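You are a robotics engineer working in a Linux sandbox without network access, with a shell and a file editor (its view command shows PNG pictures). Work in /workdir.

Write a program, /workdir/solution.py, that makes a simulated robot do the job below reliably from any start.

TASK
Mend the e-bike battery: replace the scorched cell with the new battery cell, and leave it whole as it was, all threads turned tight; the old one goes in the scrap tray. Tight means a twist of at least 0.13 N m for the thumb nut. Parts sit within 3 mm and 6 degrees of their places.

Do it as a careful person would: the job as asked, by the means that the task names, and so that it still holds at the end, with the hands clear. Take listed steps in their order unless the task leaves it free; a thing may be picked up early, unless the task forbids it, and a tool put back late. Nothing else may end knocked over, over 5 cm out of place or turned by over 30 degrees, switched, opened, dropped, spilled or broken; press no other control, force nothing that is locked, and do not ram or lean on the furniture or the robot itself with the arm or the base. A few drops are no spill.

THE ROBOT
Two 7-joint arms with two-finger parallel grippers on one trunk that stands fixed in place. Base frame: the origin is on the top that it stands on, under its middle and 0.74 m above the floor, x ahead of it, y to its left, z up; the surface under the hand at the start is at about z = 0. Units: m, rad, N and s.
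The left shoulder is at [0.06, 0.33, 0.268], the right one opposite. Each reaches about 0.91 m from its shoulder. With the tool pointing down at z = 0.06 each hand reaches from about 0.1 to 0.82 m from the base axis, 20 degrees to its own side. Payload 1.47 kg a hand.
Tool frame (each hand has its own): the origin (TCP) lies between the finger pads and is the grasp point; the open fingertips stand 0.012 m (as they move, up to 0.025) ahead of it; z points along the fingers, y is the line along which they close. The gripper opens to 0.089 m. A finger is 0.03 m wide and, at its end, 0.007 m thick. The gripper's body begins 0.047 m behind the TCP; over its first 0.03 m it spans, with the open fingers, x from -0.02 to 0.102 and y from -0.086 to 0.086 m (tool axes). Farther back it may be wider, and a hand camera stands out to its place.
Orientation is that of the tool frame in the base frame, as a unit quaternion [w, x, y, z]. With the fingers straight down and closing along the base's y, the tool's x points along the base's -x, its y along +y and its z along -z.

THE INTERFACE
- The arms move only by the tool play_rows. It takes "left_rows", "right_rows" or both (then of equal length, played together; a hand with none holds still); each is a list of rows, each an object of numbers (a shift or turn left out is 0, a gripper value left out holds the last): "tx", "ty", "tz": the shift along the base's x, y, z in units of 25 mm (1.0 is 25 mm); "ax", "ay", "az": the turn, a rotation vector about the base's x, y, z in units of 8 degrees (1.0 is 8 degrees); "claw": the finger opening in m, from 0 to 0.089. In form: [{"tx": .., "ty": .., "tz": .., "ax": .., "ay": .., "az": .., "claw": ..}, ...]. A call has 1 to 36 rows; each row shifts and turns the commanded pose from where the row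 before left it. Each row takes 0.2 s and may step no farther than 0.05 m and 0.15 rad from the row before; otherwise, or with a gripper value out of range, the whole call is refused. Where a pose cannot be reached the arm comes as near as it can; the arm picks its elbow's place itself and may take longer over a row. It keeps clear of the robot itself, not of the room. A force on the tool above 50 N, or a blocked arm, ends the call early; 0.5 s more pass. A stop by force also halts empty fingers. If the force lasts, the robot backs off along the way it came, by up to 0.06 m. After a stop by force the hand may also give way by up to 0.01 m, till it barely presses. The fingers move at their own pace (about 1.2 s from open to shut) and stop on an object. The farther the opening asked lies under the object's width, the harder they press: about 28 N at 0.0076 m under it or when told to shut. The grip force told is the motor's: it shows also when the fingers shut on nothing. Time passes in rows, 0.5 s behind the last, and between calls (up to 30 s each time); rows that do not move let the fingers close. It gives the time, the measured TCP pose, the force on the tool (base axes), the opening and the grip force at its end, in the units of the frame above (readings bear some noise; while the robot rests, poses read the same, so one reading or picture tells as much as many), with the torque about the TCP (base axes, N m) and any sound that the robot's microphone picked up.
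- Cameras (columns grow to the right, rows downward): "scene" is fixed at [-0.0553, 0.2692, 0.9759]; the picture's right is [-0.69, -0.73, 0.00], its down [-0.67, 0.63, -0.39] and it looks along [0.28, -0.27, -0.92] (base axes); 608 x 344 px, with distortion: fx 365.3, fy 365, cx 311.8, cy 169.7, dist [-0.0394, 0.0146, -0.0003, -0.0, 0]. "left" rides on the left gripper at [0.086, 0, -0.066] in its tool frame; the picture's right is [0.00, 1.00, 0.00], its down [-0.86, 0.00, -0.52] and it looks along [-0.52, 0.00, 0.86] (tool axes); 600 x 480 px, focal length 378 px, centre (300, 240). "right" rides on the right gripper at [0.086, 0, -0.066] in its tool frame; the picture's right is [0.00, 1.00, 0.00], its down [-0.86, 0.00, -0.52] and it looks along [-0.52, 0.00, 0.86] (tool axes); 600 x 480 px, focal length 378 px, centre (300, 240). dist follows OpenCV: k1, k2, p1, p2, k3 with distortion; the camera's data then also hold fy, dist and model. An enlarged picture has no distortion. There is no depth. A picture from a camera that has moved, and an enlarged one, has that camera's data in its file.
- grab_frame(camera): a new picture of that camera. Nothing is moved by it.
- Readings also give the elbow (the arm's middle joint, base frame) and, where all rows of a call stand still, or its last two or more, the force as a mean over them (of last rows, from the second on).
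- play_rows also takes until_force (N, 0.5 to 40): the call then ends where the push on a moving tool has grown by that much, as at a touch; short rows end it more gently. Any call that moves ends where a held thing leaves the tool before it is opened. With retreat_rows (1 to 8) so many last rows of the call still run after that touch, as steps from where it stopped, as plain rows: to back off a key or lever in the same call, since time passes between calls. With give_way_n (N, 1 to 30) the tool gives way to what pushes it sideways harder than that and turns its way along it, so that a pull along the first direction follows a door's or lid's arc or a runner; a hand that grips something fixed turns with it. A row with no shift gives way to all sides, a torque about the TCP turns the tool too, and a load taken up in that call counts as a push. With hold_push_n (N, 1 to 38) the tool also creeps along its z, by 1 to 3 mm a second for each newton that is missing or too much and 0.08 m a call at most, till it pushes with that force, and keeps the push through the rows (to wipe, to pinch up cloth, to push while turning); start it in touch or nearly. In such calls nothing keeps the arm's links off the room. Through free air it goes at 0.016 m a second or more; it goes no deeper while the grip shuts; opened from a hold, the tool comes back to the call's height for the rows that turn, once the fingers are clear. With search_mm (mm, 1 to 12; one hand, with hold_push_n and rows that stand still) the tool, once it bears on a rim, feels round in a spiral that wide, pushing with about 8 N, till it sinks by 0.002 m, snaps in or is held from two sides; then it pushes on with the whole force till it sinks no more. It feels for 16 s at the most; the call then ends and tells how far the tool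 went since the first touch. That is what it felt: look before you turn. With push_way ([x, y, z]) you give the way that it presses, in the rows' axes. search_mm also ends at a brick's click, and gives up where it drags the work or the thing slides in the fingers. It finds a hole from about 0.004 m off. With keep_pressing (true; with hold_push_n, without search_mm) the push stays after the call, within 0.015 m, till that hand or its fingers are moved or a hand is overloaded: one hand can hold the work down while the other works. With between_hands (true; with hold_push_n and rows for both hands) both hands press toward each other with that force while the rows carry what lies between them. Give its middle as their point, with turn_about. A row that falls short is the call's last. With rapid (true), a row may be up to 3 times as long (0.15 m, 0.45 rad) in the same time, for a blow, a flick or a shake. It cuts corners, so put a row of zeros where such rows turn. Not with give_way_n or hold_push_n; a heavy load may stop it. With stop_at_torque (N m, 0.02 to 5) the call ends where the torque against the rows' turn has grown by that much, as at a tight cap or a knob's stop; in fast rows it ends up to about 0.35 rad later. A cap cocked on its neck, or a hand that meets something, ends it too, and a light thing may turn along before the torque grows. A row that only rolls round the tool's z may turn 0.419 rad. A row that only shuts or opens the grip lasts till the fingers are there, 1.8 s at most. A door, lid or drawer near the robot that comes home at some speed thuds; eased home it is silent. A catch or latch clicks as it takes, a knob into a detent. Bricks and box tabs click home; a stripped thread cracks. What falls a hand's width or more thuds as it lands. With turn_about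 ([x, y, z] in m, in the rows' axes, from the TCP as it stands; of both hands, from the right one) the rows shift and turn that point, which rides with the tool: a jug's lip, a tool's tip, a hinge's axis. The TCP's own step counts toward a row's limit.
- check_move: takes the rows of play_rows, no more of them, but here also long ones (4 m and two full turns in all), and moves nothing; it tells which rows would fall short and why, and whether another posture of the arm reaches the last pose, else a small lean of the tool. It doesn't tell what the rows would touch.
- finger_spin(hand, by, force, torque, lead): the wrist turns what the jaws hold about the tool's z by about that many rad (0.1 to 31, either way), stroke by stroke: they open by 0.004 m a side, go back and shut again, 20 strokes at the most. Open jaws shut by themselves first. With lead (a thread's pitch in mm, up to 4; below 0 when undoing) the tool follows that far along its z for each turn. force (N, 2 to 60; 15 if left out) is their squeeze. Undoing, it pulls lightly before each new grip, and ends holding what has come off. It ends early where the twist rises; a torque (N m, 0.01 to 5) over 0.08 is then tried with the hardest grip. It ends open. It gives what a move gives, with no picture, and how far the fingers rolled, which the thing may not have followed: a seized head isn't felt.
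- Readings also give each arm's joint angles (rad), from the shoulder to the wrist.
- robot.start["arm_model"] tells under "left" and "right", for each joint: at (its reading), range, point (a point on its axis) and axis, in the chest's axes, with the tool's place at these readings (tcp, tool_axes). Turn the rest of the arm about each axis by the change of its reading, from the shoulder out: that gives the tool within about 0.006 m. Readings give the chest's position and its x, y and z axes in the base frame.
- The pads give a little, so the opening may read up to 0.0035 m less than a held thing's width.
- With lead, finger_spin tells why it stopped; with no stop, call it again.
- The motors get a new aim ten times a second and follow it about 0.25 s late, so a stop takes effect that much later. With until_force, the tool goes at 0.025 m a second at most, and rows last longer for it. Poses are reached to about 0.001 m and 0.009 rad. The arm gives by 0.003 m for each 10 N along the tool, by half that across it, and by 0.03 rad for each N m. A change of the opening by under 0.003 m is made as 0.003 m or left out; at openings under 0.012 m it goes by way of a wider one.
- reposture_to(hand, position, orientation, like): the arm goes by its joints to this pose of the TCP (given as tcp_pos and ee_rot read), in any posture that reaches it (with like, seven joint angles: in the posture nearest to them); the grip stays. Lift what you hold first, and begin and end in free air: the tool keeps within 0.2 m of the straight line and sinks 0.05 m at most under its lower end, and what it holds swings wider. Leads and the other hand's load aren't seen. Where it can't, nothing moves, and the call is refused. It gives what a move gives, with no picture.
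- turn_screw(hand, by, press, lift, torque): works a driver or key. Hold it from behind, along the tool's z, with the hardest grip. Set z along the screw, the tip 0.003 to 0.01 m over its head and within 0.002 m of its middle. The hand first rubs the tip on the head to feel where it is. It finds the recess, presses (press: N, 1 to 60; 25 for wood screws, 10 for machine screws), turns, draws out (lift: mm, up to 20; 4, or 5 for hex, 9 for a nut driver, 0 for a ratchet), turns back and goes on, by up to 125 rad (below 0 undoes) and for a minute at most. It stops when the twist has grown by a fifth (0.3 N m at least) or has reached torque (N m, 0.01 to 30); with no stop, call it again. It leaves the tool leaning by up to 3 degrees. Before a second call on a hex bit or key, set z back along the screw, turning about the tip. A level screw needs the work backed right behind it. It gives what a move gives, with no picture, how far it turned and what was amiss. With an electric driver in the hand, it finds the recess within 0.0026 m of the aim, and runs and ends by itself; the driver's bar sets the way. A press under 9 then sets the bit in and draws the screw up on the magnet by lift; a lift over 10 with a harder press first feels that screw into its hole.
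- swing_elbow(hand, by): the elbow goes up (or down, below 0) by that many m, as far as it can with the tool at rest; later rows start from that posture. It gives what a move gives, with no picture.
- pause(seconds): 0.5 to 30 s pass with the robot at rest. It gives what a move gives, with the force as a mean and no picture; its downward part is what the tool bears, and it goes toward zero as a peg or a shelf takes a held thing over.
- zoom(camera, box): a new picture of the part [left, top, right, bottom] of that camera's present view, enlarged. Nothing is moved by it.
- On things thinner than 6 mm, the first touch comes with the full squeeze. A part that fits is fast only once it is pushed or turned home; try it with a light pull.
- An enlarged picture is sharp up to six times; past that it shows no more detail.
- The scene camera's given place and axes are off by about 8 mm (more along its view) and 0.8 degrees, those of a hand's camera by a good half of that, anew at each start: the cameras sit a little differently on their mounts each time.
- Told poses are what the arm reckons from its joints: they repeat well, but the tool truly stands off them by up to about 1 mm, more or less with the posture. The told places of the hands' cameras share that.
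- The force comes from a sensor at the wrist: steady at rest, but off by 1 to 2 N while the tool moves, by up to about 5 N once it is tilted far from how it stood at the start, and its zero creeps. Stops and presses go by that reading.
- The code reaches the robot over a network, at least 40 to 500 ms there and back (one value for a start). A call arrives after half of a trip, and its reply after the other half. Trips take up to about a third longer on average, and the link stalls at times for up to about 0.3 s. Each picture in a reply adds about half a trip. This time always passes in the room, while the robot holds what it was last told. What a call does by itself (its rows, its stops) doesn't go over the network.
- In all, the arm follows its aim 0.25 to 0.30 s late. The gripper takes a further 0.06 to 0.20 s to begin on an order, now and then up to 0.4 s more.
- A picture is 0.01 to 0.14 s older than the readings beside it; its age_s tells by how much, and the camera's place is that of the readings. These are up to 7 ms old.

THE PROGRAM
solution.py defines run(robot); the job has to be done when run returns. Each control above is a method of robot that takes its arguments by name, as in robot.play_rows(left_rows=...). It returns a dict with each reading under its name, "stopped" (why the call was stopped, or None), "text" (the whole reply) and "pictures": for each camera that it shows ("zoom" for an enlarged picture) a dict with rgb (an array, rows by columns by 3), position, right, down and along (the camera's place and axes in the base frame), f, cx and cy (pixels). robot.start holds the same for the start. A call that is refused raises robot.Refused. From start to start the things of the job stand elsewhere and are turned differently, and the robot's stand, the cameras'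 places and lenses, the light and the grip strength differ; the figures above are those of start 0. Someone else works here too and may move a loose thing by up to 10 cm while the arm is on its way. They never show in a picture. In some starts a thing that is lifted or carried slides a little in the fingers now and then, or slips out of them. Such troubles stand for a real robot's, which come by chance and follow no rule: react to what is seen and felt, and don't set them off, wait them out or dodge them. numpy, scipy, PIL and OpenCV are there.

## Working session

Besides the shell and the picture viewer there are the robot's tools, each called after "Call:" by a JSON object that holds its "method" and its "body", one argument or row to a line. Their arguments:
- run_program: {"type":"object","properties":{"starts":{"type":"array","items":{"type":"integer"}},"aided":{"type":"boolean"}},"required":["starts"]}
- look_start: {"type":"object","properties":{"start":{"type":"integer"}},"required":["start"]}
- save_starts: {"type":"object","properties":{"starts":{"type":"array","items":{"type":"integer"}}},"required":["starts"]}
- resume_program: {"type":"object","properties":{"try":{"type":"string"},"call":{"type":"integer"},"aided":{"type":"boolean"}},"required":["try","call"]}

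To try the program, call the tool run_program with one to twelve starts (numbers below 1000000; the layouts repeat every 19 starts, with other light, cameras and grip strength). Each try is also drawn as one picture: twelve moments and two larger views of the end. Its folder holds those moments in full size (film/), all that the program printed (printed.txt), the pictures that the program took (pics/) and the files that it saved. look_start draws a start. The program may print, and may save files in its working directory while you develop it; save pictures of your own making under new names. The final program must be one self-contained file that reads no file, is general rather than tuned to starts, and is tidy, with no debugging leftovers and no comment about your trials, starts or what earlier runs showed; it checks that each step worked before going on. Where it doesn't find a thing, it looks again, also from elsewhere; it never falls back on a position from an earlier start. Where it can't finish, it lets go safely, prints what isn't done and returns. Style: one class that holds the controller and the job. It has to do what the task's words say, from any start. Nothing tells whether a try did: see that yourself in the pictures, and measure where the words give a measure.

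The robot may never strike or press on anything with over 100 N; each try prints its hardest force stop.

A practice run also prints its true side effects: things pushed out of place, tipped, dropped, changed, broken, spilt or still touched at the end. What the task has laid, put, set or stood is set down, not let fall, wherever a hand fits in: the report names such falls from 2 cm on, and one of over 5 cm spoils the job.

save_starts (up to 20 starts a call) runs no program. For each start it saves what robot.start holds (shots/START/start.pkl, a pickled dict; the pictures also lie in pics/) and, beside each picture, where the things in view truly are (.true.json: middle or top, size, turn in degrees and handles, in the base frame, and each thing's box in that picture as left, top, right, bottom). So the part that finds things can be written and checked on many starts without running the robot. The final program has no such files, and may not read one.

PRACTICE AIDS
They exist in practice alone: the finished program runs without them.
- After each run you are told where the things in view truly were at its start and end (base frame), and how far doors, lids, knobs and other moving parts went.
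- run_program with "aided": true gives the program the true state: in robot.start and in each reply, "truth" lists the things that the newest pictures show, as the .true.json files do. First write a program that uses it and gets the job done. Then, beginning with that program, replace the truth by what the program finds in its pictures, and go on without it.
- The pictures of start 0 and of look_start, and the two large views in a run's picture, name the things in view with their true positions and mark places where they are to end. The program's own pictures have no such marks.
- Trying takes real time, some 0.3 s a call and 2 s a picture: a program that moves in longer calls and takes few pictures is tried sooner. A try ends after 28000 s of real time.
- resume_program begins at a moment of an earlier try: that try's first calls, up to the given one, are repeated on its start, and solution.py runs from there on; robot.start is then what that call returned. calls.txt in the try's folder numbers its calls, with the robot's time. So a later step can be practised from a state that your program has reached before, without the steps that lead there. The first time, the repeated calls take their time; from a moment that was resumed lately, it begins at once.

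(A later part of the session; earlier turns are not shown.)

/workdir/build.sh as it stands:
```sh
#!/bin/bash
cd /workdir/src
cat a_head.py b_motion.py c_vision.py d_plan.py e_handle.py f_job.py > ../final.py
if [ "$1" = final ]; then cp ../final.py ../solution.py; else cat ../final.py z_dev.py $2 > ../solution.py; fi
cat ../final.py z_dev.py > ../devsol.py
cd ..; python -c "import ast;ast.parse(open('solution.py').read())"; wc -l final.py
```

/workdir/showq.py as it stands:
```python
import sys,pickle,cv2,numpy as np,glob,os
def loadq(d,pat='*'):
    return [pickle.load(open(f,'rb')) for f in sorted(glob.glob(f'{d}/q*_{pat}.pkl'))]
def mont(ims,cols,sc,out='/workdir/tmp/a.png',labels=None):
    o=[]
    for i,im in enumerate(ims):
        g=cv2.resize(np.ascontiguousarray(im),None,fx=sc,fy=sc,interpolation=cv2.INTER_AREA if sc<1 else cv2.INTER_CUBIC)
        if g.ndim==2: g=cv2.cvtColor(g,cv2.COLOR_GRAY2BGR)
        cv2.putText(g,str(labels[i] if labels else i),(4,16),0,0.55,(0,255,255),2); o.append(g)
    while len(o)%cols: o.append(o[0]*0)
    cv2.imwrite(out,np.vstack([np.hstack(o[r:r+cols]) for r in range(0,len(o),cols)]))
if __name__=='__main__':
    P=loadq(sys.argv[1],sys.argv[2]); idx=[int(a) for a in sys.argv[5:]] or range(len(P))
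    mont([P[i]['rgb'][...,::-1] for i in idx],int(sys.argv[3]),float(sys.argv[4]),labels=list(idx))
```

```bash
cd /workdir && cat src/c_vision.py src/d_plan.py
```

```text
    # ---- Seeing ----

    def snapshot(self, hand, picture):
        """A picture with the tool's pose, and with its colours told relative to those of the blue table."""
        told = Rotation.from_matrix(np.stack([picture[key] for key in ('right', 'down', 'along')], 1)).as_matrix()
        tool = told @ LENS_AXES.T
        light = np.log(cv2.GaussianBlur(picture['rgb'].astype(np.float32), (0, 0), 0.9) + 4)
        tone = np.dstack([light[..., 0] - light[..., 1], light[..., 2] - light[..., 1], light.mean(axis=2)])
        some = tone[::4, ::4].reshape(-1, 3)
        some = some[some[:, 2] > 3.5]
        if hand not in self.table_tone:
            blueness = some[:, 1] - some[:, 0]
            self.table_tone[hand] = np.median(some[blueness > np.percentile(blueness, 95) - 0.1], axis=0)
        for _ in range(3):
            alike = np.linalg.norm(some[:, :2] - self.table_tone[hand][:2], axis=1) < 0.08
            if alike.mean() > 0.03:
                self.table_tone[hand] = np.median(some[alike], axis=0)
        return dict(hand=hand, rgb=picture['rgb'], tone=tone - self.table_tone[hand], tool=tool,
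                    tcp=picture['position'] - tool @ LENS_PLACE[hand], width=self.reading[hand + '_grip_width'],
                    f=picture['f'], centre=np.array([picture['cx'], picture['cy']]) - 0.5)

    def lens(self, hand, error=None):
        """The camera's true place and axes in the tool frame."""
        error = self.lens_error[hand] if error is None else error
        return LENS_PLACE[hand] + LENS_AXES @ error[:3], LENS_AXES @ Rotation.from_rotvec(error[3:]).as_matrix()

    def calibrate(self, views):
        """Find how a camera sits on its mount from where the open fingertips show in its pictures."""
        hand, top = views[0]['hand'], 260
        grey = np.percentile([view['rgb'][top:].max(axis=2) for view in views], 70, axis=0).astype(np.float32)
        dark = cv2.resize(grey, None, fx=4, fy=4) < 0.62 * np.median(grey[:40])
        labels = ndimage.label(ndimage.binary_opening(dark, iterations=6))[0]
        marks = []
        for side, column in ((-1, 80), (1, 520)):
            rows, columns = np.nonzero(labels == labels[4 * 170, 4 * column])
            end = np.sort(rows)[30]
            inner = side * np.sort(side * columns[rows < end + 400])[30]
            marks.append(np.array([inner + 0.5, end + 0.5]) / 4 + [-0.5, top - 0.5])

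        def misfit(error):
            origin, lens_axes = self.lens(hand, error)
            view = dict(views[0], origin=origin, axes=lens_axes)
            shown = [np.diag(self.project(view, np.array([PAD_EDGE, FINGER_END]) * [1, side, 1])) for side in (-1, 1)]
            return np.r_[np.ravel(np.subtract(shown, marks)) / 0.5, error[:3] / 0.003, error[3:] / 0.005]

        error = least_squares(misfit, np.zeros(6), x_scale=0.001).x
        if np.linalg.norm(error[:3]) < 0.02:
            self.lens_error[hand] = error

    def develop(self, view):
        """Give a snapshot the camera's true pose and the mask of what the fingers leave free, and map it."""
        origin, lens_axes = self.lens(view['hand'])
        view.update(origin=view['tcp'] + view['tool'] @ origin, axes=view['tool'] @ lens_axes, masks={})
        free = np.ones(view['rgb'].shape[:2], np.uint8)
        for spans in hand_boxes(view['width'] - 0.001)[0]:
            pixels = self.project(view, box(spans) @ view['tool'].T + view['tcp'])
            cv2.fillConvexPoly(free, cv2.convexHull(pixels.clip(-5000, 5000).astype(np.int32)), 0)
        view['free'] = free.astype(np.float32)
        self.carve(view)
        return view

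    def grab(self):
        return self.snapshot(self.hand, self.call('grab_frame', camera=self.hand)['pictures'][self.hand])

    def look(self):
        """Take a picture with the hand in free air, which also tells finely where the hand stands."""
        view = self.develop(self.grab())
        self.follow(view)
        return view

    @staticmethod
    def project(view, points):
        local = (points - view['origin']) @ view['axes']
        return local[..., :2] / np.maximum(local[..., 2:], 1e-4) * view['f'] + view['centre']

    @staticmethod
    def sample(image, pixels):
        return ndimage.map_coordinates(image, [pixels[..., 1], pixels[..., 0]], order=1)

    def mask(self, view, colour):
        """How surely each pixel has a colour, from 0 to 1. A plus joins colours."""
        if '+' in colour:
            return np.minimum(1, sum(self.mask(view, part) for part in colour.split('+')))
        if colour not in view['masks']:
            red, blue, light = np.moveaxis(view['tone'], -1, 0)
            off_table = ramp(np.hypot(red, blue), 0.09, 0.16)
            hue, depth = np.degrees(np.arctan2(blue + 0.17, red - 0.22)), np.hypot(blue + 0.17, red - 0.22)

            def tinted(middle, spread, least):
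                return ramp(np.abs(wrap(hue - middle)), spread + 4, spread - 4) * ramp(depth, least - 0.1, least + 0.1)

            view['masks'][colour] = (view['free'] * {
                'table': lambda: (1 - off_table) * ramp(light, -1.5, -1.3),
                'grey': lambda: off_table * ramp(depth, 0.24, 0.18) * ramp(light, -1.7, -1.5),
                'green': lambda: tinted(-165, 35, 0.4),
                'red': lambda: tinted(0, 25, 0.33),
                'orange': lambda: tinted(-46, 18, 0.4),
                'brass': lambda: np.maximum(tinted(-78, 24, 0.2), off_table * ramp(light, 0.45, 0.65)),
                'brown': lambda: tinted(-45, 35, 0.17) * ramp(light, -0.3, -0.5),
            }[colour]()).astype(np.float32)
        return view['masks'][colour]

    def carve(self, view):
        """Lower the height map to the rays along which the view sees bare table."""
        bare = cv2.erode((self.mask(view, 'table') > 0.5).astype(np.uint8), np.ones((7, 7), np.uint8))
        _, labels, patches, _ = cv2.connectedComponentsWithStats(bare)
        bare = (bare * (patches[labels, cv2.CC_STAT_AREA] > 1500)).astype(np.float32)
        for z in np.arange(0, CLUTTER_TOP, 0.01):
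            higher = self.heights > z + 0.005
            pixels = self.project(view, np.c_[self.grid[higher], np.full(higher.sum(), z)])
            self.heights[higher] = np.where(self.sample(bare, pixels) > 0.9, z, self.heights[higher])

    def candidates(self, name, views, near, radius):
        """Places within a radius, at the height and tilt of near, where the views show a thing's colours."""
        thing, step = THINGS[name], 0.004
        points = block(np.maximum(np.subtract(thing['size'], 0.008), 0), step)
        colours = np.where((name == 'new cell') & (points[:, 2] > thing['size'][2] / 2 - RED_END), 'red', thing['colour'])
        points = placed(points, pose((0, 0, near[2]), 0, near[4]))
        layers = np.linspace(points[:, 2].min(), points[:, 2].max(), 1 + 2 * (np.ptp(points[:, 2]) > 0.03))
        layer = np.abs(points[:, 2:] - layers).argmin(axis=1)
        rim = int(np.abs(points[:, :2]).max() / step) + 8
        count = int(radius / step) + rim
        grid = near[:2] + step * (np.moveaxis(np.indices((2 * count + 1,) * 2), 0, -1) - count)
        parts = []
        for index, colour in sorted(set(zip(layer, colours))):
            inside = points[(layer == index) & (colours == colour)]
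            level = np.dstack([grid, np.full(grid.shape[:2], inside[:, 2].mean())])
            hits, misses = (sum(self.sample(self.mask(view, shade), self.project(view, level)) for view in views)
                            for shade in (colour, 'table'))
            parts.append((inside, ((hits - 2 * misses) / (hits + 2 * misses + 0.3)).astype(np.float32)))
        yaws = [0] if thing['round'] and not near[4] else range(0, 360 if near[4] else 180, 4)
        scores = np.zeros((len(yaws), *grid.shape[:2]))
        for score, yaw in zip(scores, yaws):
            for inside, evidence in parts:
                body = np.zeros((2 * rim + 1,) * 2, np.float32)
                body[tuple((placed(inside, pose((0, 0, 0), yaw))[:, :2] / step + rim).round().astype(int).T)] = 1
                ring = cv2.dilate(body, np.ones((11, 11))) - cv2.dilate(body, np.ones((5, 5)))
                score += (cv2.filter2D(evidence, -1, body / body.sum())
                          - cv2.filter2D(np.maximum(evidence, 0), -1, 0.7 * ring / ring.sum())) / len(parts)
        best = np.where(np.linalg.norm(grid - near[:2], axis=2) <= radius, scores.max(axis=0), -1)
        for _ in range(5):
            peak = np.unravel_index(best.argmax(), best.shape)
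            if best[peak] < 0.12:
                return
            yaw = yaws[scores[:, peak[0], peak[1]].argmax()]
            yield pose((*grid[peak], near[2]), near[3] + wrap(yaw - near[3], 360 if near[4] else 180), near[4])
            best[np.linalg.norm(grid - grid[peak], axis=2) < max(0.03, thing['size'][0] / 3)] = -1

    @staticmethod
    def outlines(name):
        """The convex pieces that show a thing's pose: their corners, and 1 if its colour is inside, else -1."""
        size = THINGS[name]['size']
        if THINGS[name]['round']:
            turns = np.linspace(0, 2 * np.pi, 20, endpoint=False)
            return [(np.array([[np.cos(a), np.sin(a), end] for a in turns for end in (-1, 1)]) * size / 2, 1)]
        plates = [(block(PLATE_SIZE) + [x, 0, size[2] / 2], -1) for x in PLATES if name == 'bar']
        return [(block(size), 1)] + plates

    def edges(self, view, name, at, reach):
        """Points of a thing's outline in view, with the normals there and where along them the edge is seen."""
        colour = THINGS[name]['colour'] + ('+red' if name == 'new cell' else '')
        towards = Rotation.align_vectors([at[:3] - view['origin']], [[0, 0, 1]])[0].as_matrix()
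        found = []
        for corners, sign in self.outlines(name):
            flat = self.project(dict(view, axes=towards), placed(corners, at)).astype(np.float32)
            loop = corners[cv2.convexHull(flat, clockwise=False, returnPoints=False)[:, 0]]
            for start, end in zip(loop, np.roll(loop, -1, axis=0)):
                count = int(np.linalg.norm(end - start) / 0.002) + 1
                found += [(start + (end - start) * (k + 0.5) / count, (end - start) * sign) for k in range(count)]
        points, runs = np.moveaxis(np.array(found), 1, 0)
        pixels = self.project(view, placed(points, at))
        tangents = self.project(view, placed(points + 1e-3 * runs, at)) - pixels
        normals = tangents[:, ::-1] * [1, -1] / (np.linalg.norm(tangents, axis=1)[:, None] + 1e-12)
        probes = pixels[:, None] + normals[:, None] * np.arange(-reach, reach + 1)[:, None]
        shown = self.sample(view['free'], probes).min(axis=1) > 0.99
        profile = self.sample(self.mask(view, colour), probes[shown])
        sharp = (profile[:, :2].max(axis=1) > 0.7) & (profile[:, -2:].min(axis=1) < 0.3)
        offsets = np.where(sharp, profile.sum(axis=1) - reach - 0.5, np.nan)
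        return points[shown], normals[shown], pixels[shown] + normals[shown] * offsets[:, None]

    def fit(self, name, views, at, in_hand=False):
        """Fit a thing's outline to the views. Gives its pose and the share of the outline that they bear out."""
        forward, up = pose(axes(at)[:, 0]), pose((0, 0, 1))
        ways = [forward, up, pose((0, 0, 0), 0, 300)] if in_hand else [pose((1, 0, 0)), pose((0, 1, 0))]
        if not in_hand and (at[4] or not THINGS[name]['round']):
            ways.append(pose((0, 0, 0), 300))
        for reach in (12, 8, 5, 4):
            edges = [self.edges(view, name, at, reach) for view in views]

            def misfit(change):
                return np.concatenate([
                    ((self.project(view, placed(points, at + change @ ways)) - seen) * normals).sum(axis=1)
                    for view, (points, normals, seen) in zip(views, edges)])

            change = least_squares(lambda change: np.r_[np.nan_to_num(misfit(change)), change / 0.01],
                                   np.zeros(len(ways)), loss='soft_l1', x_scale=0.001).x
            borne = np.abs(misfit(change)) < 2.5
            at = at + change @ ways
        return at, borne.sum() / max(len(borne), 12)

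    # ---- Finding things ----

    def on_battery(self, place, margin=0.0):
        along, across = (place[:2] - self.battery[:2]) @ axes(self.battery)[:2, :2]
        return abs(along) < 0.16 + margin and abs(across) < 0.028 + margin

    def rests(self, name, near):
        """The ways in which a thing may lie around a place, each with a test of where that can be."""
        length, _, height = THINGS[name]['size']

        def on_table(place):
            taken = [other for key, other in self.places.items() if key != name and THINGS[key] is THINGS[name]]
            return not (self.battery is not None and self.on_battery(place)
                        or any(apart(place, other) < 0.012 for other in taken))

        if name in SEATS and (self.battery is None or self.on_battery(near, 0.03)):
            yield pose((*near[:2], SEATS[name][1]), near[3]), lambda place: self.battery is None or self.on_battery(place)
        yield pose((*near[:2], height / 2), near[3]), on_table
        if 'cell' in name:
            yield pose((*near[:2], length / 2), near[3], -90), on_table

    def spot(self, name, views, near, radius, least=0.55):
        """The pose of a thing within a radius of a place, if the views show it there."""
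        for rest, possible in self.rests(name, near):
            fits = [self.fit(name, views, start) for start in self.candidates(name, views, rest, radius) if possible(start)]
            place, share = max(fits, key=lambda fit: fit[1], default=(None, 0))
            if share >= least:
                return place
        return None

    def lookout(self, x, y, tilt):
        return pose((x, y, SAFE_HEIGHT), bearing([x, y] - self.posts[self.hand]) - 180, tilt)

    def find(self, name):
        """Update a thing's place: from where the hand is, else from the lookouts of both hands."""
        near = self.places.get(name, pose((0.3, 0.05, 0)))
        place = self.spot(name, [self.look()], near, 0.14) if name in self.places else None
        views, first = [], self.hand
        for hand in sorted(LENS_PLACE, key=lambda hand: hand != first) if place is None else ():
            self.work_with(hand)
            for x, y, tilt in sorted(LOOKOUTS[hand] + MORE_LOOKOUTS[hand], key=lambda spot: apart(near, spot)):
                if place is None and self.approach([[self.lookout(x, y, tilt)]]):
                    views.append(self.look())
                    place = self.spot(name, views[-2:], near, 0.3 if name in self.places and len(views) < 4 else 0.8, 0.4)
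            if place is not None:
                break
        self.work_with(first)
        if place is None:
            raise RuntimeError(f'the {name} is nowhere to be seen')
        self.places[name] = place

    def survey(self):
        """Look the table over with both hands, map it and find the battery, the tray and the new cell."""
        shots = [self.snapshot(hand, self.robot.start['pictures'][hand]) for hand in LENS_PLACE]
        self.work_with('right')
        for hand in ('left', 'right'):
            self.work_with(hand)
            self.move(THINGS['cover']['opening'])
            for lookout in LOOKOUTS[hand]:
                self.move(self.lookout(*lookout), step=0.045, slack=0.1)
                shots.append(self.grab())
            self.calibrate([shot for shot in shots if shot['hand'] == hand])
        views = [self.develop(shot) for shot in shots]
        table = np.zeros(MAP_SHAPE, np.uint8)
        cv2.fillConvexPoly(table, cv2.convexHull(cv2.findNonZero((self.heights == 0).astype(np.uint8))), 1)
        self.heights[(table == 0) & ((self.grid[..., 0] > 0.56) | (np.abs(self.grid[..., 1]) > 0.57))] = 1.0
        for post in ([0, 0], *self.posts.values()):
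            around = np.linalg.norm(self.grid - post, axis=2) < 0.13
            self.heights[around] = np.minimum(self.heights[around], 0.03)
        for name in ('cover', 'tray', 'new cell'):
            place = self.spot(name, views, pose((0.3, 0.05, 0), -90), 0.8, 0.2)
            if place is None:
                self.find(name)
            else:
                self.places[name] = place
            self.heights[self.footprint(name, self.places[name], 0.02)] = 0
            if name == 'cover':
                self.set_battery(self.places[name])

    def set_battery(self, middle):
        self.battery = pose((*middle[:2], 0), middle[3])
        for name in ('base', 'row'):
            self.places[name] = self.on_axis(*SEATS[name])

    def on_axis(self, along, height):
        return pose(placed(np.array([along, 0, height]), self.battery), self.battery[3])

    def inspect_row(self):
        """Look at the open row from the side. Tells for each site how green, brown and red-topped its cell is."""
        views = [self.on_axis(0, 0.19) + pose(side * out * axes(self.battery)[:, 1], -90 * side)
                 for out in (0.05, 0.01) for side in (1, -1)]
        self.must(self.approach([view] for view in views), 'the cells cannot be looked at')
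        view = self.look()
        side = np.sign((view['origin'] - self.battery[:3]) @ axes(self.battery)[:, 1])

        def share(colour, low, high):
            patch = box([(-0.003, 0.003), (side * 0.0102, side * 0.0102), (low, high)], 0.002)
            points = placed(patch + CELL_SITES[:, None, None] * [1, 0, 0], self.battery)
            return self.sample(self.mask(view, colour), self.project(view, points)).mean(axis=1)

        return share('green', 0.036, 0.054), share('brown', 0.036, 0.054), share('red', 0.066, 0.073)

    # ---- Keeping clear ----

    def footprint(self, name, place, margin=0.0):
        corners = placed(block(np.add(THINGS[name]['size'], 2 * margin)), place)
        cells = ((corners[:, :2] - MAP_CORNER) / MAP_STEP).round().astype(np.int32)[:, ::-1]
        return cv2.fillConvexPoly(np.zeros(MAP_SHAPE, np.uint8), cv2.convexHull(np.ascontiguousarray(cells)), 1) > 0

    def ground(self, ignore=()):
        """How high whatever stands on the table reaches, with a margin all round."""
        heights = self.heights.copy()
        for name, place in self.places.items():
            if name not in ignore:
                top = placed(block(THINGS[name]['size']), place)[:, 2].max()
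                heights = np.maximum(heights, top * self.footprint(name, place))
        for post in ([0, 0], *self.posts.values()):
            heights[np.linalg.norm(self.grid - post, axis=2) < 0.06] = CLUTTER_TOP
        return ndimage.maximum_filter(heights, 3 if ignore else 5)

    def hull(self, width):
        """Points of the hand and of what it holds, in the tool frame."""
        points = [box(spans, 0.012) for spans in sum(hand_boxes(width), [])]
        if self.held:
            load = block(np.add(THINGS[self.held['name']]['size'], [0.01, 0.01, 0]), 0.012)
            points.append((placed(load, self.load_pose()) - self.aim[:3]) @ tool_axes(self.aim))
        return np.concatenate(points)

    def clear(self, path, hull, ground, gap):
        """Whether the hand stays in the arm's reach and a gap above the ground along a path."""
        tools = path[:1] + [tool for leg in zip(path, path[1:]) for tool in self.between(*leg, 0.015, 8)]
        for tool in reversed(tools):
            points = hull @ tool_axes(tool).T + tool[:3]
            cells = ((points[:, :2] - MAP_CORNER) / MAP_STEP).round().astype(int).clip(0, np.subtract(MAP_SHAPE, 1))
            if (not 0.17 < apart(backed(tool, 0.27), self.posts[self.hand]) < 0.73
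                    or (points[:, 2] - ground[cells[:, 0], cells[:, 1]]).min() < gap):
                return False
        return True

    def routes(self, goal):
        """Ways from the hand's pose to a goal: up, across in a line or a bend, and down. The lowest come first."""
        start = self.aim
        side = np.cross(goal[:3] - start[:3], [0, 0, 1]) / max(apart(start, goal), 0.1)
        for height in np.arange(max(start[2], goal[2]), max(start[2], goal[2], SAFE_HEIGHT) + 0.02, 0.02):
            first, last = raised(start, height - start[2]), raised(goal, height - goal[2])
            for bend in (0, 0.08, -0.08, 0.17, -0.17):
                middle = shifted((first + last) / 2, bend * side)
                yield [first, middle, last, goal]
                yield [first, pose(first, *goal[3:]), pose(middle, *goal[3:]), last, goal]
                yield [first, pose(middle, *start[3:]), pose(last, *start[3:]), last, goal]

    def reachable(self, path):
        """The robot's own word on a path: True, False, or None if its last pose is beyond the arm altogether."""
        rows = next(rows for rows in (self.rows(path, 0.05 * k, 20 * k) for k in range(1, 9)) if len(rows) <= 36)
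        text = self.call('check_move', **{self.hand + '_rows': rows})['text']
        return None if 'no clear posture' in text else 'fall short' not in text

    def approach(self, works, ignore=(), opening=None):
        """Go to the start of the first work, a list of poses, that is clear and in reach, and give that work.

        The things named in ignore are no obstacle to the work itself, which is tested at the given opening.
        """
        hull, ground = self.hull(self.sensed('grip_width')), self.ground()
        work_hull, work_ground = self.hull(opening) if opening else hull, self.ground(ignore)
        for work in works:
            work = [shifted(tool, yaw=self.unwound(work[0])[3] - work[0][3]) for tool in work]
            if not self.clear(work, work_hull, work_ground, -0.001) or not self.clear(work[:1], hull, ground, 0.006):
                continue
            ways = (way for way in self.routes(work[0]) if self.clear(way, hull, ground, 0.006))
            for way in itertools.islice(ways, 0, 12, 3):
                verdict = self.reachable(way + work[1:])
                if verdict:
                    way = [tool for tool, last in zip(way, [self.aim] + way) if np.abs(tool - last).max() > 1e-6]
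                    corners = [part for tool in way for part in (tool, None)][:-1]
                    self.move(*corners or [None], step=0.025 if self.held else 0.04)
                    return work
                if verdict is None:
                    break
        return None

    def free_places(self, name):
        """Places on the table to set a thing down at: roomy, away from the other things, yet near the battery."""
        length, width, height = THINGS[name]['size']
        room = ndimage.distance_transform_edt(self.ground() == 0) * MAP_STEP
        others = np.any([self.footprint(*thing) for thing in self.places.items()], axis=0)
        merit = np.minimum(room / 0.07, 1) + np.minimum(ndimage.distance_transform_edt(~others) * MAP_STEP / 0.16, 1)
        merit[room < width / 2 + 0.015] = -9
        reach = np.linalg.norm(self.grid - self.posts['right'], axis=2)
        spots = self.grid[::6, ::6][((reach > 0.3) & (reach < 0.58) & (self.grid[..., 0] > 0.12))[::6, ::6]]
        ranked = []
        for yaw in range(0, 360, 30):
            spine = np.linspace(-0.5, 0.5, 11)[:, None] * length * axes(pose((0, 0, 0), yaw))[:2, 0]
            cells = ((spots[:, None] + spine - MAP_CORNER) / MAP_STEP).astype(int).clip(0, np.subtract(MAP_SHAPE, 1))
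            for spot, worth in zip(spots, merit[cells[..., 0], cells[..., 1]].min(axis=1)):
                place = pose((*spot, height / 2), yaw)
                turned = abs(wrap(yaw - self.radial_yaw(place)))
                if worth > 0 and turned < 125:
                    ranked.append((apart(place, self.battery) + turned / 2000 - worth, place))
        return [place for _, place in sorted(ranked, key=lambda entry: entry[0])]
```

```bash
cd /workdir && cat src/e_handle.py src/f_job.py src/z_dev.py; cat tmp/v1.py; ls tmp; ls runs
```

```text
    # ---- Handling ----

    @staticmethod
    def must(outcome, trouble):
        if outcome is None or outcome is False:
            raise RuntimeError(trouble)
        return outcome

    def grip_works(self, name, tilts, shallow):
        """Ways to take a thing: a viewpoint, a nearer one, the grip or two crosswise grips, and the way out."""
        thing, place = THINGS[name], self.places[name]
        point = placed(np.array([0, 0, thing['rise']]), place)
        behind = thing['behind'] + shallow + (0.0105 if place[4] else 0)
        any_side = thing['round'] and not place[4] and not self.on_battery(place)
        yaws = self.radial_yaw(place) + np.array(sorted(range(-165, 180, 15), key=abs)) if any_side else (
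            place[3] + np.array([0] if place[4] and tilts[0] else [0, 180]))
        for tilt in tilts:
            for twist, yaw in itertools.product((90, -90, 0) if any_side and not tilt else (0,), yaws):
                grip = backed(pose(point, yaw, tilt), behind)
                grips = [shifted(grip, yaw=-twist / 2), shifted(grip, yaw=twist / 2)] if twist else [grip]
                out = backed(raised(grips[-1], 0.022), 0.05 if tilt and not self.on_battery(place) else 0)
                if thing['round']:
                    yield [backed(grips[0], 0.08), backed(grips[0], 0.04), *grips, out]
                else:
                    yield [shifted(raised(grip, 0.11), 0.11 * axes(grip)[:, 0]), raised(grip, 0.11), grip, out]

    def sight(self, name, works, ignore):
        """Come up to a thing by one of the works, looking twice on the way. Gives that work, aimed anew."""
        for _ in range(5):
            before, hand = self.places[name], self.hand
            work = self.approach(works(), ignore, THINGS[name]['opening'])
            if work is None or THINGS[name]['round'] and self.on_battery(before):
                return work
            viewpoint = self.aim
            self.find(name)
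            change = self.places[name] - before
            if np.abs(change[:3]).max() > 0.005 or np.abs(change[3:]).max() > 2 or apart(self.aim, viewpoint) > 0.01:
                continue
            work = [tool + change for tool in work]
            self.move(work[1])
            place = self.spot(name, [self.look()], self.places[name], 0.14, 0.4)
            if place is not None and apart(place, self.places[name]) < 0.006:
                return work
        raise RuntimeError(f'the {name} does not stay in sight')

    def squeeze(self, name):
        """Shut the fingers on a thing, and give way to it if it is fixed. Gives the view from there."""
        self.move(0.0)
        self.must(bool(abs(self.sensed('grip_width') - THINGS[name]['size'][1]) < 0.004), f'the fingers missed the {name}')
        view = self.develop(self.grab())
        if self.on_battery(self.places[name]):
            across = self.aim_axes[:, 1]
            self.move(shifted(self.aim, across * ((view['tcp'] - self.aim[:3]) @ across)))
        return view

    def hold(self, name):
        """Note how the thing that the fingers are shut on sits in the hand."""
        place = self.places.pop(name)
        offset = (place[:3] - self.aim[:3]) @ self.aim_axes * [1, 0, 1]
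        flipped = abs(wrap(self.aim[3] - place[3])) > 90
        self.held = dict(name=name, offset=offset, tilt=self.aim[4] - (-place[4] if flipped else place[4]))
        if flipped and name in self.seats and not THINGS[name]['round']:
            self.seats[name] = shifted(self.seats[name], yaw=180)

    def measure_bar(self, view):
        """Measure by its plates how the bar sits in the hand."""
        place, share = self.fit('bar', [view], self.load_pose(), in_hand=True)
        self.must(bool(share > 0.5), 'the bar sits askew in the hand')
        self.held.update(offset=(place[:3] - self.aim[:3]) @ self.aim_axes * [1, 0, 1], tilt=self.aim[4] - place[4])

    def pick(self, name, tilts=(0,), shallow=0.0):
        """Take a thing and lift it a little. Tells whether the working hand found a way to it."""
        opening = THINGS[name]['opening']
        self.move(opening)
        ignore = (name, 'base', 'row', 'bar') if self.on_battery(self.places[name]) else (name,)
        work = self.sight(name, lambda: self.grip_works(name, tilts, shallow), ignore)
        if work is None:
            return False
        self.move(backed(work[2], 0.036))
        self.must(self.move(work[2], step=0.005, until_force=4), f'the fingers met something on the way to the {name}')
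        view = self.squeeze(name)
        if len(work) > 4:
            self.move(opening, work[3], turn=20)
            self.squeeze(name)
            self.places[name][:2] = self.aim[:2]
        seated = self.on_battery(self.places[name])
        self.hold(name)
        if seated and name not in self.seats:
            if name == 'bar':
                self.measure_bar(self.look())
            self.seats[name] = self.load_pose()
        self.must(self.move(raised(self.aim, 0.022), step=0.005, until_force=15), f'the {name} is stuck')
        self.move(work[-1], step=0.02)
        return True

    def let_go(self):
        """Open the fingers where they are and draw back."""
        name = self.held['name']
        self.places[name], self.held = self.load_pose(), None
        self.move(THINGS[name]['opening'])
        self.move(backed(self.aim, 0.08 if THINGS[name]['round'] else 0.11), slack=0.05)

    def put(self, places, ignore=()):
        """Set the held thing down at the first of the places that the hand gets to. Tells whether there was one."""
        name = self.held['name']
        goals = (self.tool_for(place) for place in places)
        work = self.approach(([raised(goal, 0.04), goal, backed(goal, 0.08), goal] for goal in goals), ignore,
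                             THINGS[name]['opening'])
        if work is None:
            return False
        self.move(raised(work[1], 0.02))
        if self.touch_down(work[1]) > 0.003:
            self.touch_down(work[1], 8)
        self.let_go()
        return True

    def put_aside(self):
        name = self.held['name']
        self.must(self.put(self.free_places(name)[:150]), f'there is no room for the {name}')
        self.find(name)

    def seat(self, works, slack):
        """Lower the held part into its seat, feeling round for it if it stands higher than slack. Gives the work."""
        name = self.held['name']
        work = self.must(self.approach(works, ('base', 'row', 'bar'), THINGS[name]['opening']),
                         f'there is no way to the seat of the {name}')
        view = self.look()
        if name == 'bar':
            self.measure_bar(view)
        goal = self.tool_for(pose(self.seats[name], work[0][3]))
        self.move(pose((*goal[:2], self.aim[2]), *goal[3:]))
        if self.touch_down(goal) > slack:
            self.move(*[None] * 3, slack=1, hold_push_n=8, search_mm=5)
            self.follow()
            if self.aim[2] - goal[2] > slack:
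                self.move(pose((*self.aim[:2], work[0][2]), *self.aim[3:]), step=0.01)
                raise RuntimeError(f'the {name} does not go into its seat')
        return work

    def over_seat(self, yaw=None):
        """The poses of the hand with the held part just clear of the battery, and in its seat."""
        name = self.held['name']
        seat = self.seats[name] if yaw is None else pose(self.seats[name], yaw)
        goal = self.tool_for(seat)
        return [raised(goal, 0.114 - seat[2] + THINGS[name]['size'][2] / 2), goal]

    # ---- The thumb nuts ----

    def stroke_works(self, place):
        """Ways to turn a nut: down to it at one end of a range of yaws, round to the other end, and up again."""
        grip = pose(raised(place, NUT['behind']), self.radial_yaw(place))
        for span, off in itertools.product((180, 120, 90), sorted(range(-90, 91, 15), key=abs)):
            high, low = shifted(grip, yaw=off + span / 2), shifted(grip, yaw=off - span / 2)
            yield [raised(high, 0.04), high, low, raised(low, 0.04)]

    def stroke(self, start, end, **guard):
        """Take a new grip on a nut at one pose and turn it to another. Tells whether the turn ran to its end."""
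        self.aim[2] = self.sensed('tcp_pos')[2]
        self.move(0.028, start, None, 0.0, *([] if guard else [end]), turn=23)
        self.must(bool(self.sensed('grip_width') > 0.017), 'the fingers missed the nut')
        return not guard or self.move(end, **guard)

    def unscrew(self, name):
        """Turn a nut off its stud and end holding it."""
        self.move(NUT['opening'])
        _, high, low, _ = self.must(self.approach(self.stroke_works(self.places[name]), ('row', 'bar', name)),
                                    f'there is no way to the {name}')
        self.find(name)
        self.move(pose((*self.places[name][:2], self.aim[2]), high[3]))
        self.must(self.move(pose((*self.aim[:2], high[2]), high[3]), step=0.005, until_force=4),
                  f'the fingers met something on the way to the {name}')
        self.squeeze(name)
        self.move(0.03, shifted(self.aim, yaw=-90), turn=23)
        self.squeeze(name)
        self.seats[name] = pose((*self.aim[:2], SEATS[name][1]))
        span, grip = high[3] - low[3], pose((*self.aim[:2], high[2]), low[3])
        rise = THREAD_PITCH * span / 360
        for count in range(int(2 * THREAD_LENGTH / rise)):
            self.stroke(raised(grip, count * rise), shifted(grip, (0, 0, (count + 1) * rise), span))
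            if count * rise > 0.7 * THREAD_LENGTH and self.comes_off():
                self.places[name] = raised(self.aim, -NUT['behind'])
                self.hold(name)
                self.move(raised(self.aim, 0.02), step=0.005)
                return
        raise RuntimeError(f'the {name} does not come off')

    def comes_off(self):
        """Pull lightly at the gripped nut and tell whether it follows."""
        start, height, force = self.aim.copy(), self.sensed('tcp_pos')[2], self.sensed('force')[2]
        self.move(raised(start, 0.004), None, None, slack=0.01)
        if self.sensed('tcp_pos')[2] - height > 0.0025 and self.sensed('force')[2] - force > -2.5:
            return True
        self.move(start)
        return False

    def screw_on(self, name):
        """Set the held nut on its stud, run it down and turn it tight."""
        _, high, low, _ = self.seat(self.stroke_works(self.seats[name]), THREAD_LENGTH + 0.0025)
        self.places[name], self.held = self.seats[name], None
        self.run_down(name, high, low, self.aim[2] - 0.0008)

    def run_down(self, name, high, low, height):
        span, seated = high[3] - low[3], high[2]
        fall, torques = THREAD_PITCH * span / 360, [0.24, 0.24, 0.21, 0.18]
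        for _ in range(int(2 * THREAD_LENGTH / fall)):
            start, end = raised(high, height - seated), raised(low, max(height - fall - seated, 0))
            height = end[2]
            if self.stroke(start, end, turn=23, stop_at_torque=0.1):
                continue
            if not self.stroke(pose(end, high[3]), pose(end, high[3] - 60), turn=1.7, stop_at_torque=torques[0]):
                self.move(NUT['opening'])
                self.move(raised(self.aim, 0.04))
                return
            torques = torques[1:] or torques
        raise RuntimeError(f'the {name} does not get tight')

    # ---- The job ----

    def take_off(self, name):
        """Take the cover, a nut or the bar off the battery and set it down on the table."""
        if name not in self.places:
            self.places[name] = self.on_axis(*SEATS[name])
        if self.on_battery(self.places[name], 0.03):
            if 'nut' in name and apart(self.places[name], self.on_axis(*SEATS[name])) < 0.006:
                self.unscrew(name)
            else:
                self.must(self.pick(name), f'there is no way to the {name}')
            self.put_aside()

    def open_cover(self):
        self.take_off('cover')
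        self.set_battery(self.seats['cover'])
        self.places.update({name: self.on_axis(*SEATS[name]) for name in ('bar', 'first nut', 'second nut')})

    def scrap_old_cell(self):
        first, second = self.seats['first nut'], self.seats['second nut']
        self.set_battery(pose((first + second) / 2, bearing(first - second)))
        if 'old cell' not in self.places:
            green, brown, red = self.inspect_row()
            site = np.argmax(brown - green)
            self.must(bool(green[site] < 0.4), 'no cell looks scorched')
            self.places['old cell'] = self.on_axis(CELL_SITES[site], CELL_HEIGHT)
        self.must(self.approach(self.tray_views()), 'the tray cannot be looked at')
        self.find('tray')
        spare = apart(self.places['tray'], self.posts['right']) + 0.02 - 0.235
        tilt = 0 if spare > 0 else np.degrees(np.arcsin(max(spare / 0.27, -0.5))) - 3
        self.must(self.pick('old cell', (tilt,)), 'there is no way to the old cell')
        self.must(self.put(self.tray_places(), ('tray',)), 'there is no way to the tray')

    def tray_views(self):
        tray = self.places['tray']
        away = pose((*(tray[:2] - self.posts['right']), 0)) / apart(tray, self.posts['right'])
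        for out, tilt, off in itertools.product((0, 0.06, 0.12), (0, -15), (0, 45, -45)):
            yield [pose((*(tray + out * away)[:2], 0.2), self.radial_yaw(tray) + off, tilt)]

    def tray_places(self):
        tray = self.places['tray']
        away = (tray[:2] - self.posts['right']) / apart(tray, self.posts['right'])
        for out, off in itertools.product((0, 0.012, 0.022), sorted(range(-90, 91, 30), key=abs)):
            yield pose((*(tray[:2] + out * away), TRAY_FLOOR + CELL['size'][2] / 2), self.radial_yaw(tray) + off)

    def fit_new_cell(self):
        name, leans = 'new cell', (-15, 15, -30, 30, -45, 45)
        self.seats[name] = self.seats['old cell']
        if not self.pick(name):
            for hand, tilts, shallow in (('right', leans, 0), ('left', (0, *leans), 0), ('left', leans, 0.005),
                                         ('right', leans, 0.005)):
                self.work_with(hand)
                if self.pick(name, tilts, shallow):
                    break
            self.must(self.held, 'there is no way to the new cell')
            self.put_aside()
            self.work_with('right')
            self.must(self.pick(name), 'there is no way to the new cell')
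        self.seat((self.over_seat(self.battery[3] + flip) for flip in (0, 180)), 0.003)
        self.let_go()
        green, _, red = self.inspect_row()
        self.must(bool(green.min() > 0.4), 'the row is not complete')

    def put_on(self, name):
        self.must(self.pick(name), f'there is no way to the {name}')
        if 'nut' in name:
            self.screw_on(name)
        else:
            self.seat([self.over_seat()], 0.003)
            self.let_go()

    def recover(self):
        """After a setback: set down what is held, or open the fingers and draw back."""
        if self.held:
            self.put_aside()
        else:
            self.move(max(0.04, float(self.sensed('grip_width')) + 0.01) if self.sensed('grip_width') < 0.07 else 0.089)
            self.move(backed(self.aim, 0.06), slack=0.1)

    def run(self):
        steps = [('look the table over', self.survey), ('take the cover off', self.open_cover),
                 *((f'take the {name} off', lambda name=name: self.take_off(name))
                   for name in ('first nut', 'second nut', 'bar')),
                 ('put the scorched cell in the scrap tray', self.scrap_old_cell),
                 ('fit the new cell', self.fit_new_cell),
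                 *((f'put the {name} back on', lambda name=name: self.put_on(name))
                   for name in ('bar', 'second nut', 'first nut', 'cover'))]
        for done, (title, step) in enumerate(steps):
            try:
                step()
            except RuntimeError as trouble:
                print(f'Stopped because {trouble}. Not done:', '; '.join(title for title, _ in steps[done:]))
                return
        self.stand_ready()
        print('The battery is mended.')


def run(robot):
    BatteryMender(robot).run()


# ======== development only ========
import pickle, sys, time, traceback
np.set_printoptions(precision=4, suppress=True, linewidth=220)


class Recorder:
    def __init__(self, robot, out):
        self._r, self._o, self.start, self.Refused = robot, out, robot.start, robot.Refused
        pickle.dump(robot.start, out); out.flush()

    def __getattr__(self, name):
        def f(**a):
            try:
                r = getattr(self._r, name)(**a)
            except self._r.Refused as e:
                pickle.dump((name, a, str(e)), self._o); self._o.flush(); raise
            pickle.dump((name, a, dict(r)), self._o); self._o.flush()
            return r
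        return f


def short(v):
    if isinstance(v, np.ndarray): return np.array2string(v, precision=4, suppress_small=True, separator=' ', max_line_width=999).replace('  ', ' ')
    if isinstance(v, dict) and 'rgb' in v: return '<view %s>' % v.get('n')
    if isinstance(v, (list, tuple)): return '[' + ', '.join(short(x) for x in v[:6]) + (', ..]' if len(v) > 6 else ']')
    if isinstance(v, (float, np.floating)): return '%.4g' % v
    if callable(v) or hasattr(v, '__next__'): return '~'
    return str(v)[:200]


class Dev(BatteryMender):
    depth, calls, pics, truth = 0, 0, 0, {}

    def __init__(self, robot, log='log.txt'):
        self.log = open(log, 'w'); self.t0 = time.time()
        super().__init__(robot)

    def say(self, *a):
        print('%4d %6.1f ' % (self.calls, self.reading['time_s']) + ' ' * self.depth + ' '.join(map(str, a)), file=self.log, flush=True)

    def call(self, control, **a):
        self.calls += 1
        r = super().call(control, **a)
        if control == 'check_move':
            if 'every row' not in r['text']: self.say('check:', r['text'][:230].replace('\n', ' '))
        elif control != 'grab_frame':
            h = self.hand; extra = [l for l in r['text'].split('\n') if l and not l.startswith(('left_', 'right_', 'chest', 'head', 'time_s', 'stops so', 'right joints', 'left joints'))]
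            self.say(control[:4], len(a.get(h + '_rows', ())), {k: v for k, v in a.items() if k not in (h + '_rows', 'hand', 'orientation')} or '', 'aim', short(self.aim), 'at', r[h + '_tcp_pos'], 'w', r[h + '_grip_width'], 'g', r[h + '_grip_force'], 'F', r[h + '_force'], 'J', np.round(r[h + '_joint angles'], 1).tolist(), '!! ' + ' | '.join(extra)[:260] if extra else '')
        elif r.get('truth'):
            for t in r['truth']:
                if 'centre' in t and self.truth.get(t['name']) != (t['centre'], t.get('yaw'), t.get('tilt')):
                    self.truth[t['name']] = (t['centre'], t.get('yaw'), t.get('tilt'))
                    if not self.held: self.say('TRUTH', t['name'], *self.truth[t['name']])
        return r

    def grab(self):
        v = super().grab(); v['n'] = self.calls; return v


def traced(name, brief=False):
    def f(self, *a, **k):
        if not brief: self.say('>', name, *map(short, a), *('%s=%s' % (x, short(y)) for x, y in k.items()))
        self.depth += 1; t = time.process_time()
        try:
            r = getattr(BatteryMender, name)(self, *a, **k)
        except RuntimeError as e:
            self.depth -= 1; self.say('<', name, 'RAISED', e); raise
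        self.depth -= 1
        if brief or r is not None: self.say('<', name, *(map(short, a) if brief else ()), '=', short(r), '(%.1fs)' % (time.process_time() - t) if time.process_time() - t > 0.5 else '')
        return r
    setattr(Dev, name, f)


for _n in 'survey find pick put seat unscrew screw_on take_off put_on scrap_old_cell fit_new_cell work_with recover let_go approach inspect_row measure_bar'.split():
    if hasattr(BatteryMender, _n): traced(_n)
for _n in 'fit spot touch_down comes_off'.split():
    traced(_n, True)


def run(robot):
    m = Dev(Recorder(robot, open('rec.pkl', 'wb')))
    try:
        m.run()
    except Exception:
        traceback.print_exc(file=m.log); print(traceback.format_exc()[-600:])
    m.say('END real %.0f s' % (time.time() - m.t0), 'lens', short(m.lens_error['right'])); m.log.flush()
import sys,time; sys.path.insert(0,'/workdir')
from showq import *
from devsol import *
class Fake:
    Refused=ValueError
    def __init__(s,start): s.start=start
ims=[]
for r in ('015_start119','015_start121','015_start115','015_start127'):
    P=loadq('runs/'+r); S=pickle.load(open('shots/0/start.pkl','rb'))
    m=BatteryMender(Fake(S)); T={t['name']:t for p in P[:14] for t in p['truth']}
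    def snap(p):
        m.reading=p['state']; return m.snapshot(p['hand'],p)
    shots=[snap(p) for p in P if p['tag'] in('start','survey')]
    for h in('left','right'): m.calibrate([s for s in shots if s['hand']==h])
    t=time.time(); views=[m.develop(s) for s in shots]; print(r,m.lens_error['right']*1000,'develop %.1f'%(time.time()-t))
    for name,tn in(('cover','battery cover'),('tray','scrap tray'),('new cell','battery cell')):
        t=time.time(); rest=next(m.rests(name,pose((0.3,0.05,0),-90)))[0]
        for c in m.candidates(name,views,rest,0.8): print('  ',name,c,m.fit(name,views,c))
        print('  truth',T[tn]['centre'],T[tn]['yaw'],'%.1fs'%(time.time()-t))
    ims.append(cv2.applyColorMap((m.heights/0.3*255).astype(np.uint8)[::-1,::-1],cv2.COLORMAP_JET))
    c=np.array(T['battery cover']['centre']); m.set_battery(pose(c,-90))
    for p in P:
        if p['tag'] in('cover','coverdown','bar'):
            v=m.develop(snap(p))
            if p['tag']=='cover': print('  hover',m.fit('cover',[v],pose(c+[.003,.003,0],-89)), m.spot('cover',[v],pose(c+[.03,.03,0],-80),0.14))
            if p['tag']=='coverdown': print('  down',m.spot('cover',[v],pose(c+[.22,-.5,0],-180),0.14),[(t['centre'],t['yaw']) for t in p['truth'] if t['name']=='battery cover'])
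            if p['tag']=='bar':
                a=-0.137 if v['tcp'][1]<c[1]+0.05 else 0.137
                print('  bar',m.fit('bar',[v],pose((c[0]+.002,c[1]+.002,.0823),-90)),'nut',m.fit('first nut',[v],pose((c[0]+.002,c[1]+a,.093))),m.spot('first nut',[v],pose((c[0],c[1]+a,.093)),0.14))
mont(ims,2,2.4)
a.png
b.png
f1.py
f2.py
f3.py
f4.py
f5.py
s1.png
s13.png
s19.png
s2.png
s20.png
s3.png
s38.png
s39.png
s4.png
s5.png
s6.png
s7.png
scenes0.png
scenes1.png
v1.py
002_start1
003_start0
004_start0
005_start1
005_start13
005_start19
005_start2
005_start20
005_start3
005_start38
005_start39
005_start4
005_start5
005_start6
005_start7
006_start3
007_start3
008_start3
009_start3
010_start3
011_start3
012_start3
013_start3
014_start3
015_start115
015_start119
015_start121
015_start127
016_start0
016_start11
016_start13
016_start4
016_start5
016_start6
016_start7
016_start9
017_start11
017_start9
018_start11
018_start9
```

```bash
cd /workdir && ./build.sh
```

```text
978 final.py
```

Call:
{"method": "run_program", "body": {
  "starts": [3],
  "aided": true
}}

```text
start 3: the program ran to its end; ended at 79 s after 49 calls; force stops 0; side effects: none; picture: runs/019_start3/film.png
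truly, at the start (base frame, m): battery cell middle [0.136, 0.144, 0.035], turned -12.0 degrees; battery cover middle [0.275, 0.13, 0.06], turned -90.0 degrees; pack scrap top [0.337, -0.177, 0.004], turned -66.0 degrees; battery leaflet middle [0.462, 0.264, 0.133], turned -89.0 degrees; cell block middle [0.275, 0.46, 0.011], turned -90.0 degrees; scrap tray middle [0.337, -0.177, 0.013], turned -66.0 degrees
truly, at the end (base frame, m): battery cell middle [0.136, 0.144, 0.035], turned -12.0 degrees; battery cover middle [0.275, 0.13, 0.06], turned -90.0 degrees; pack scrap top [0.337, -0.177, 0.004], turned -66.0 degrees; battery leaflet middle [0.462, 0.264, 0.133], turned -89.0 degrees; scrap tray middle [0.337, -0.177, 0.013], turned -66.0 degrees; cell block middle [0.275, 0.46, 0.011], turned -90.0 degrees
Stopped because the cover does not stay in sight. Not done: take the cover off; take the first nut off; take the second nut off; take the bar off; put the scorched cell in the scrap tray; fit the new cell; put the bar back on; put the second nut back on; put the first nut back on; put the cover back on
```

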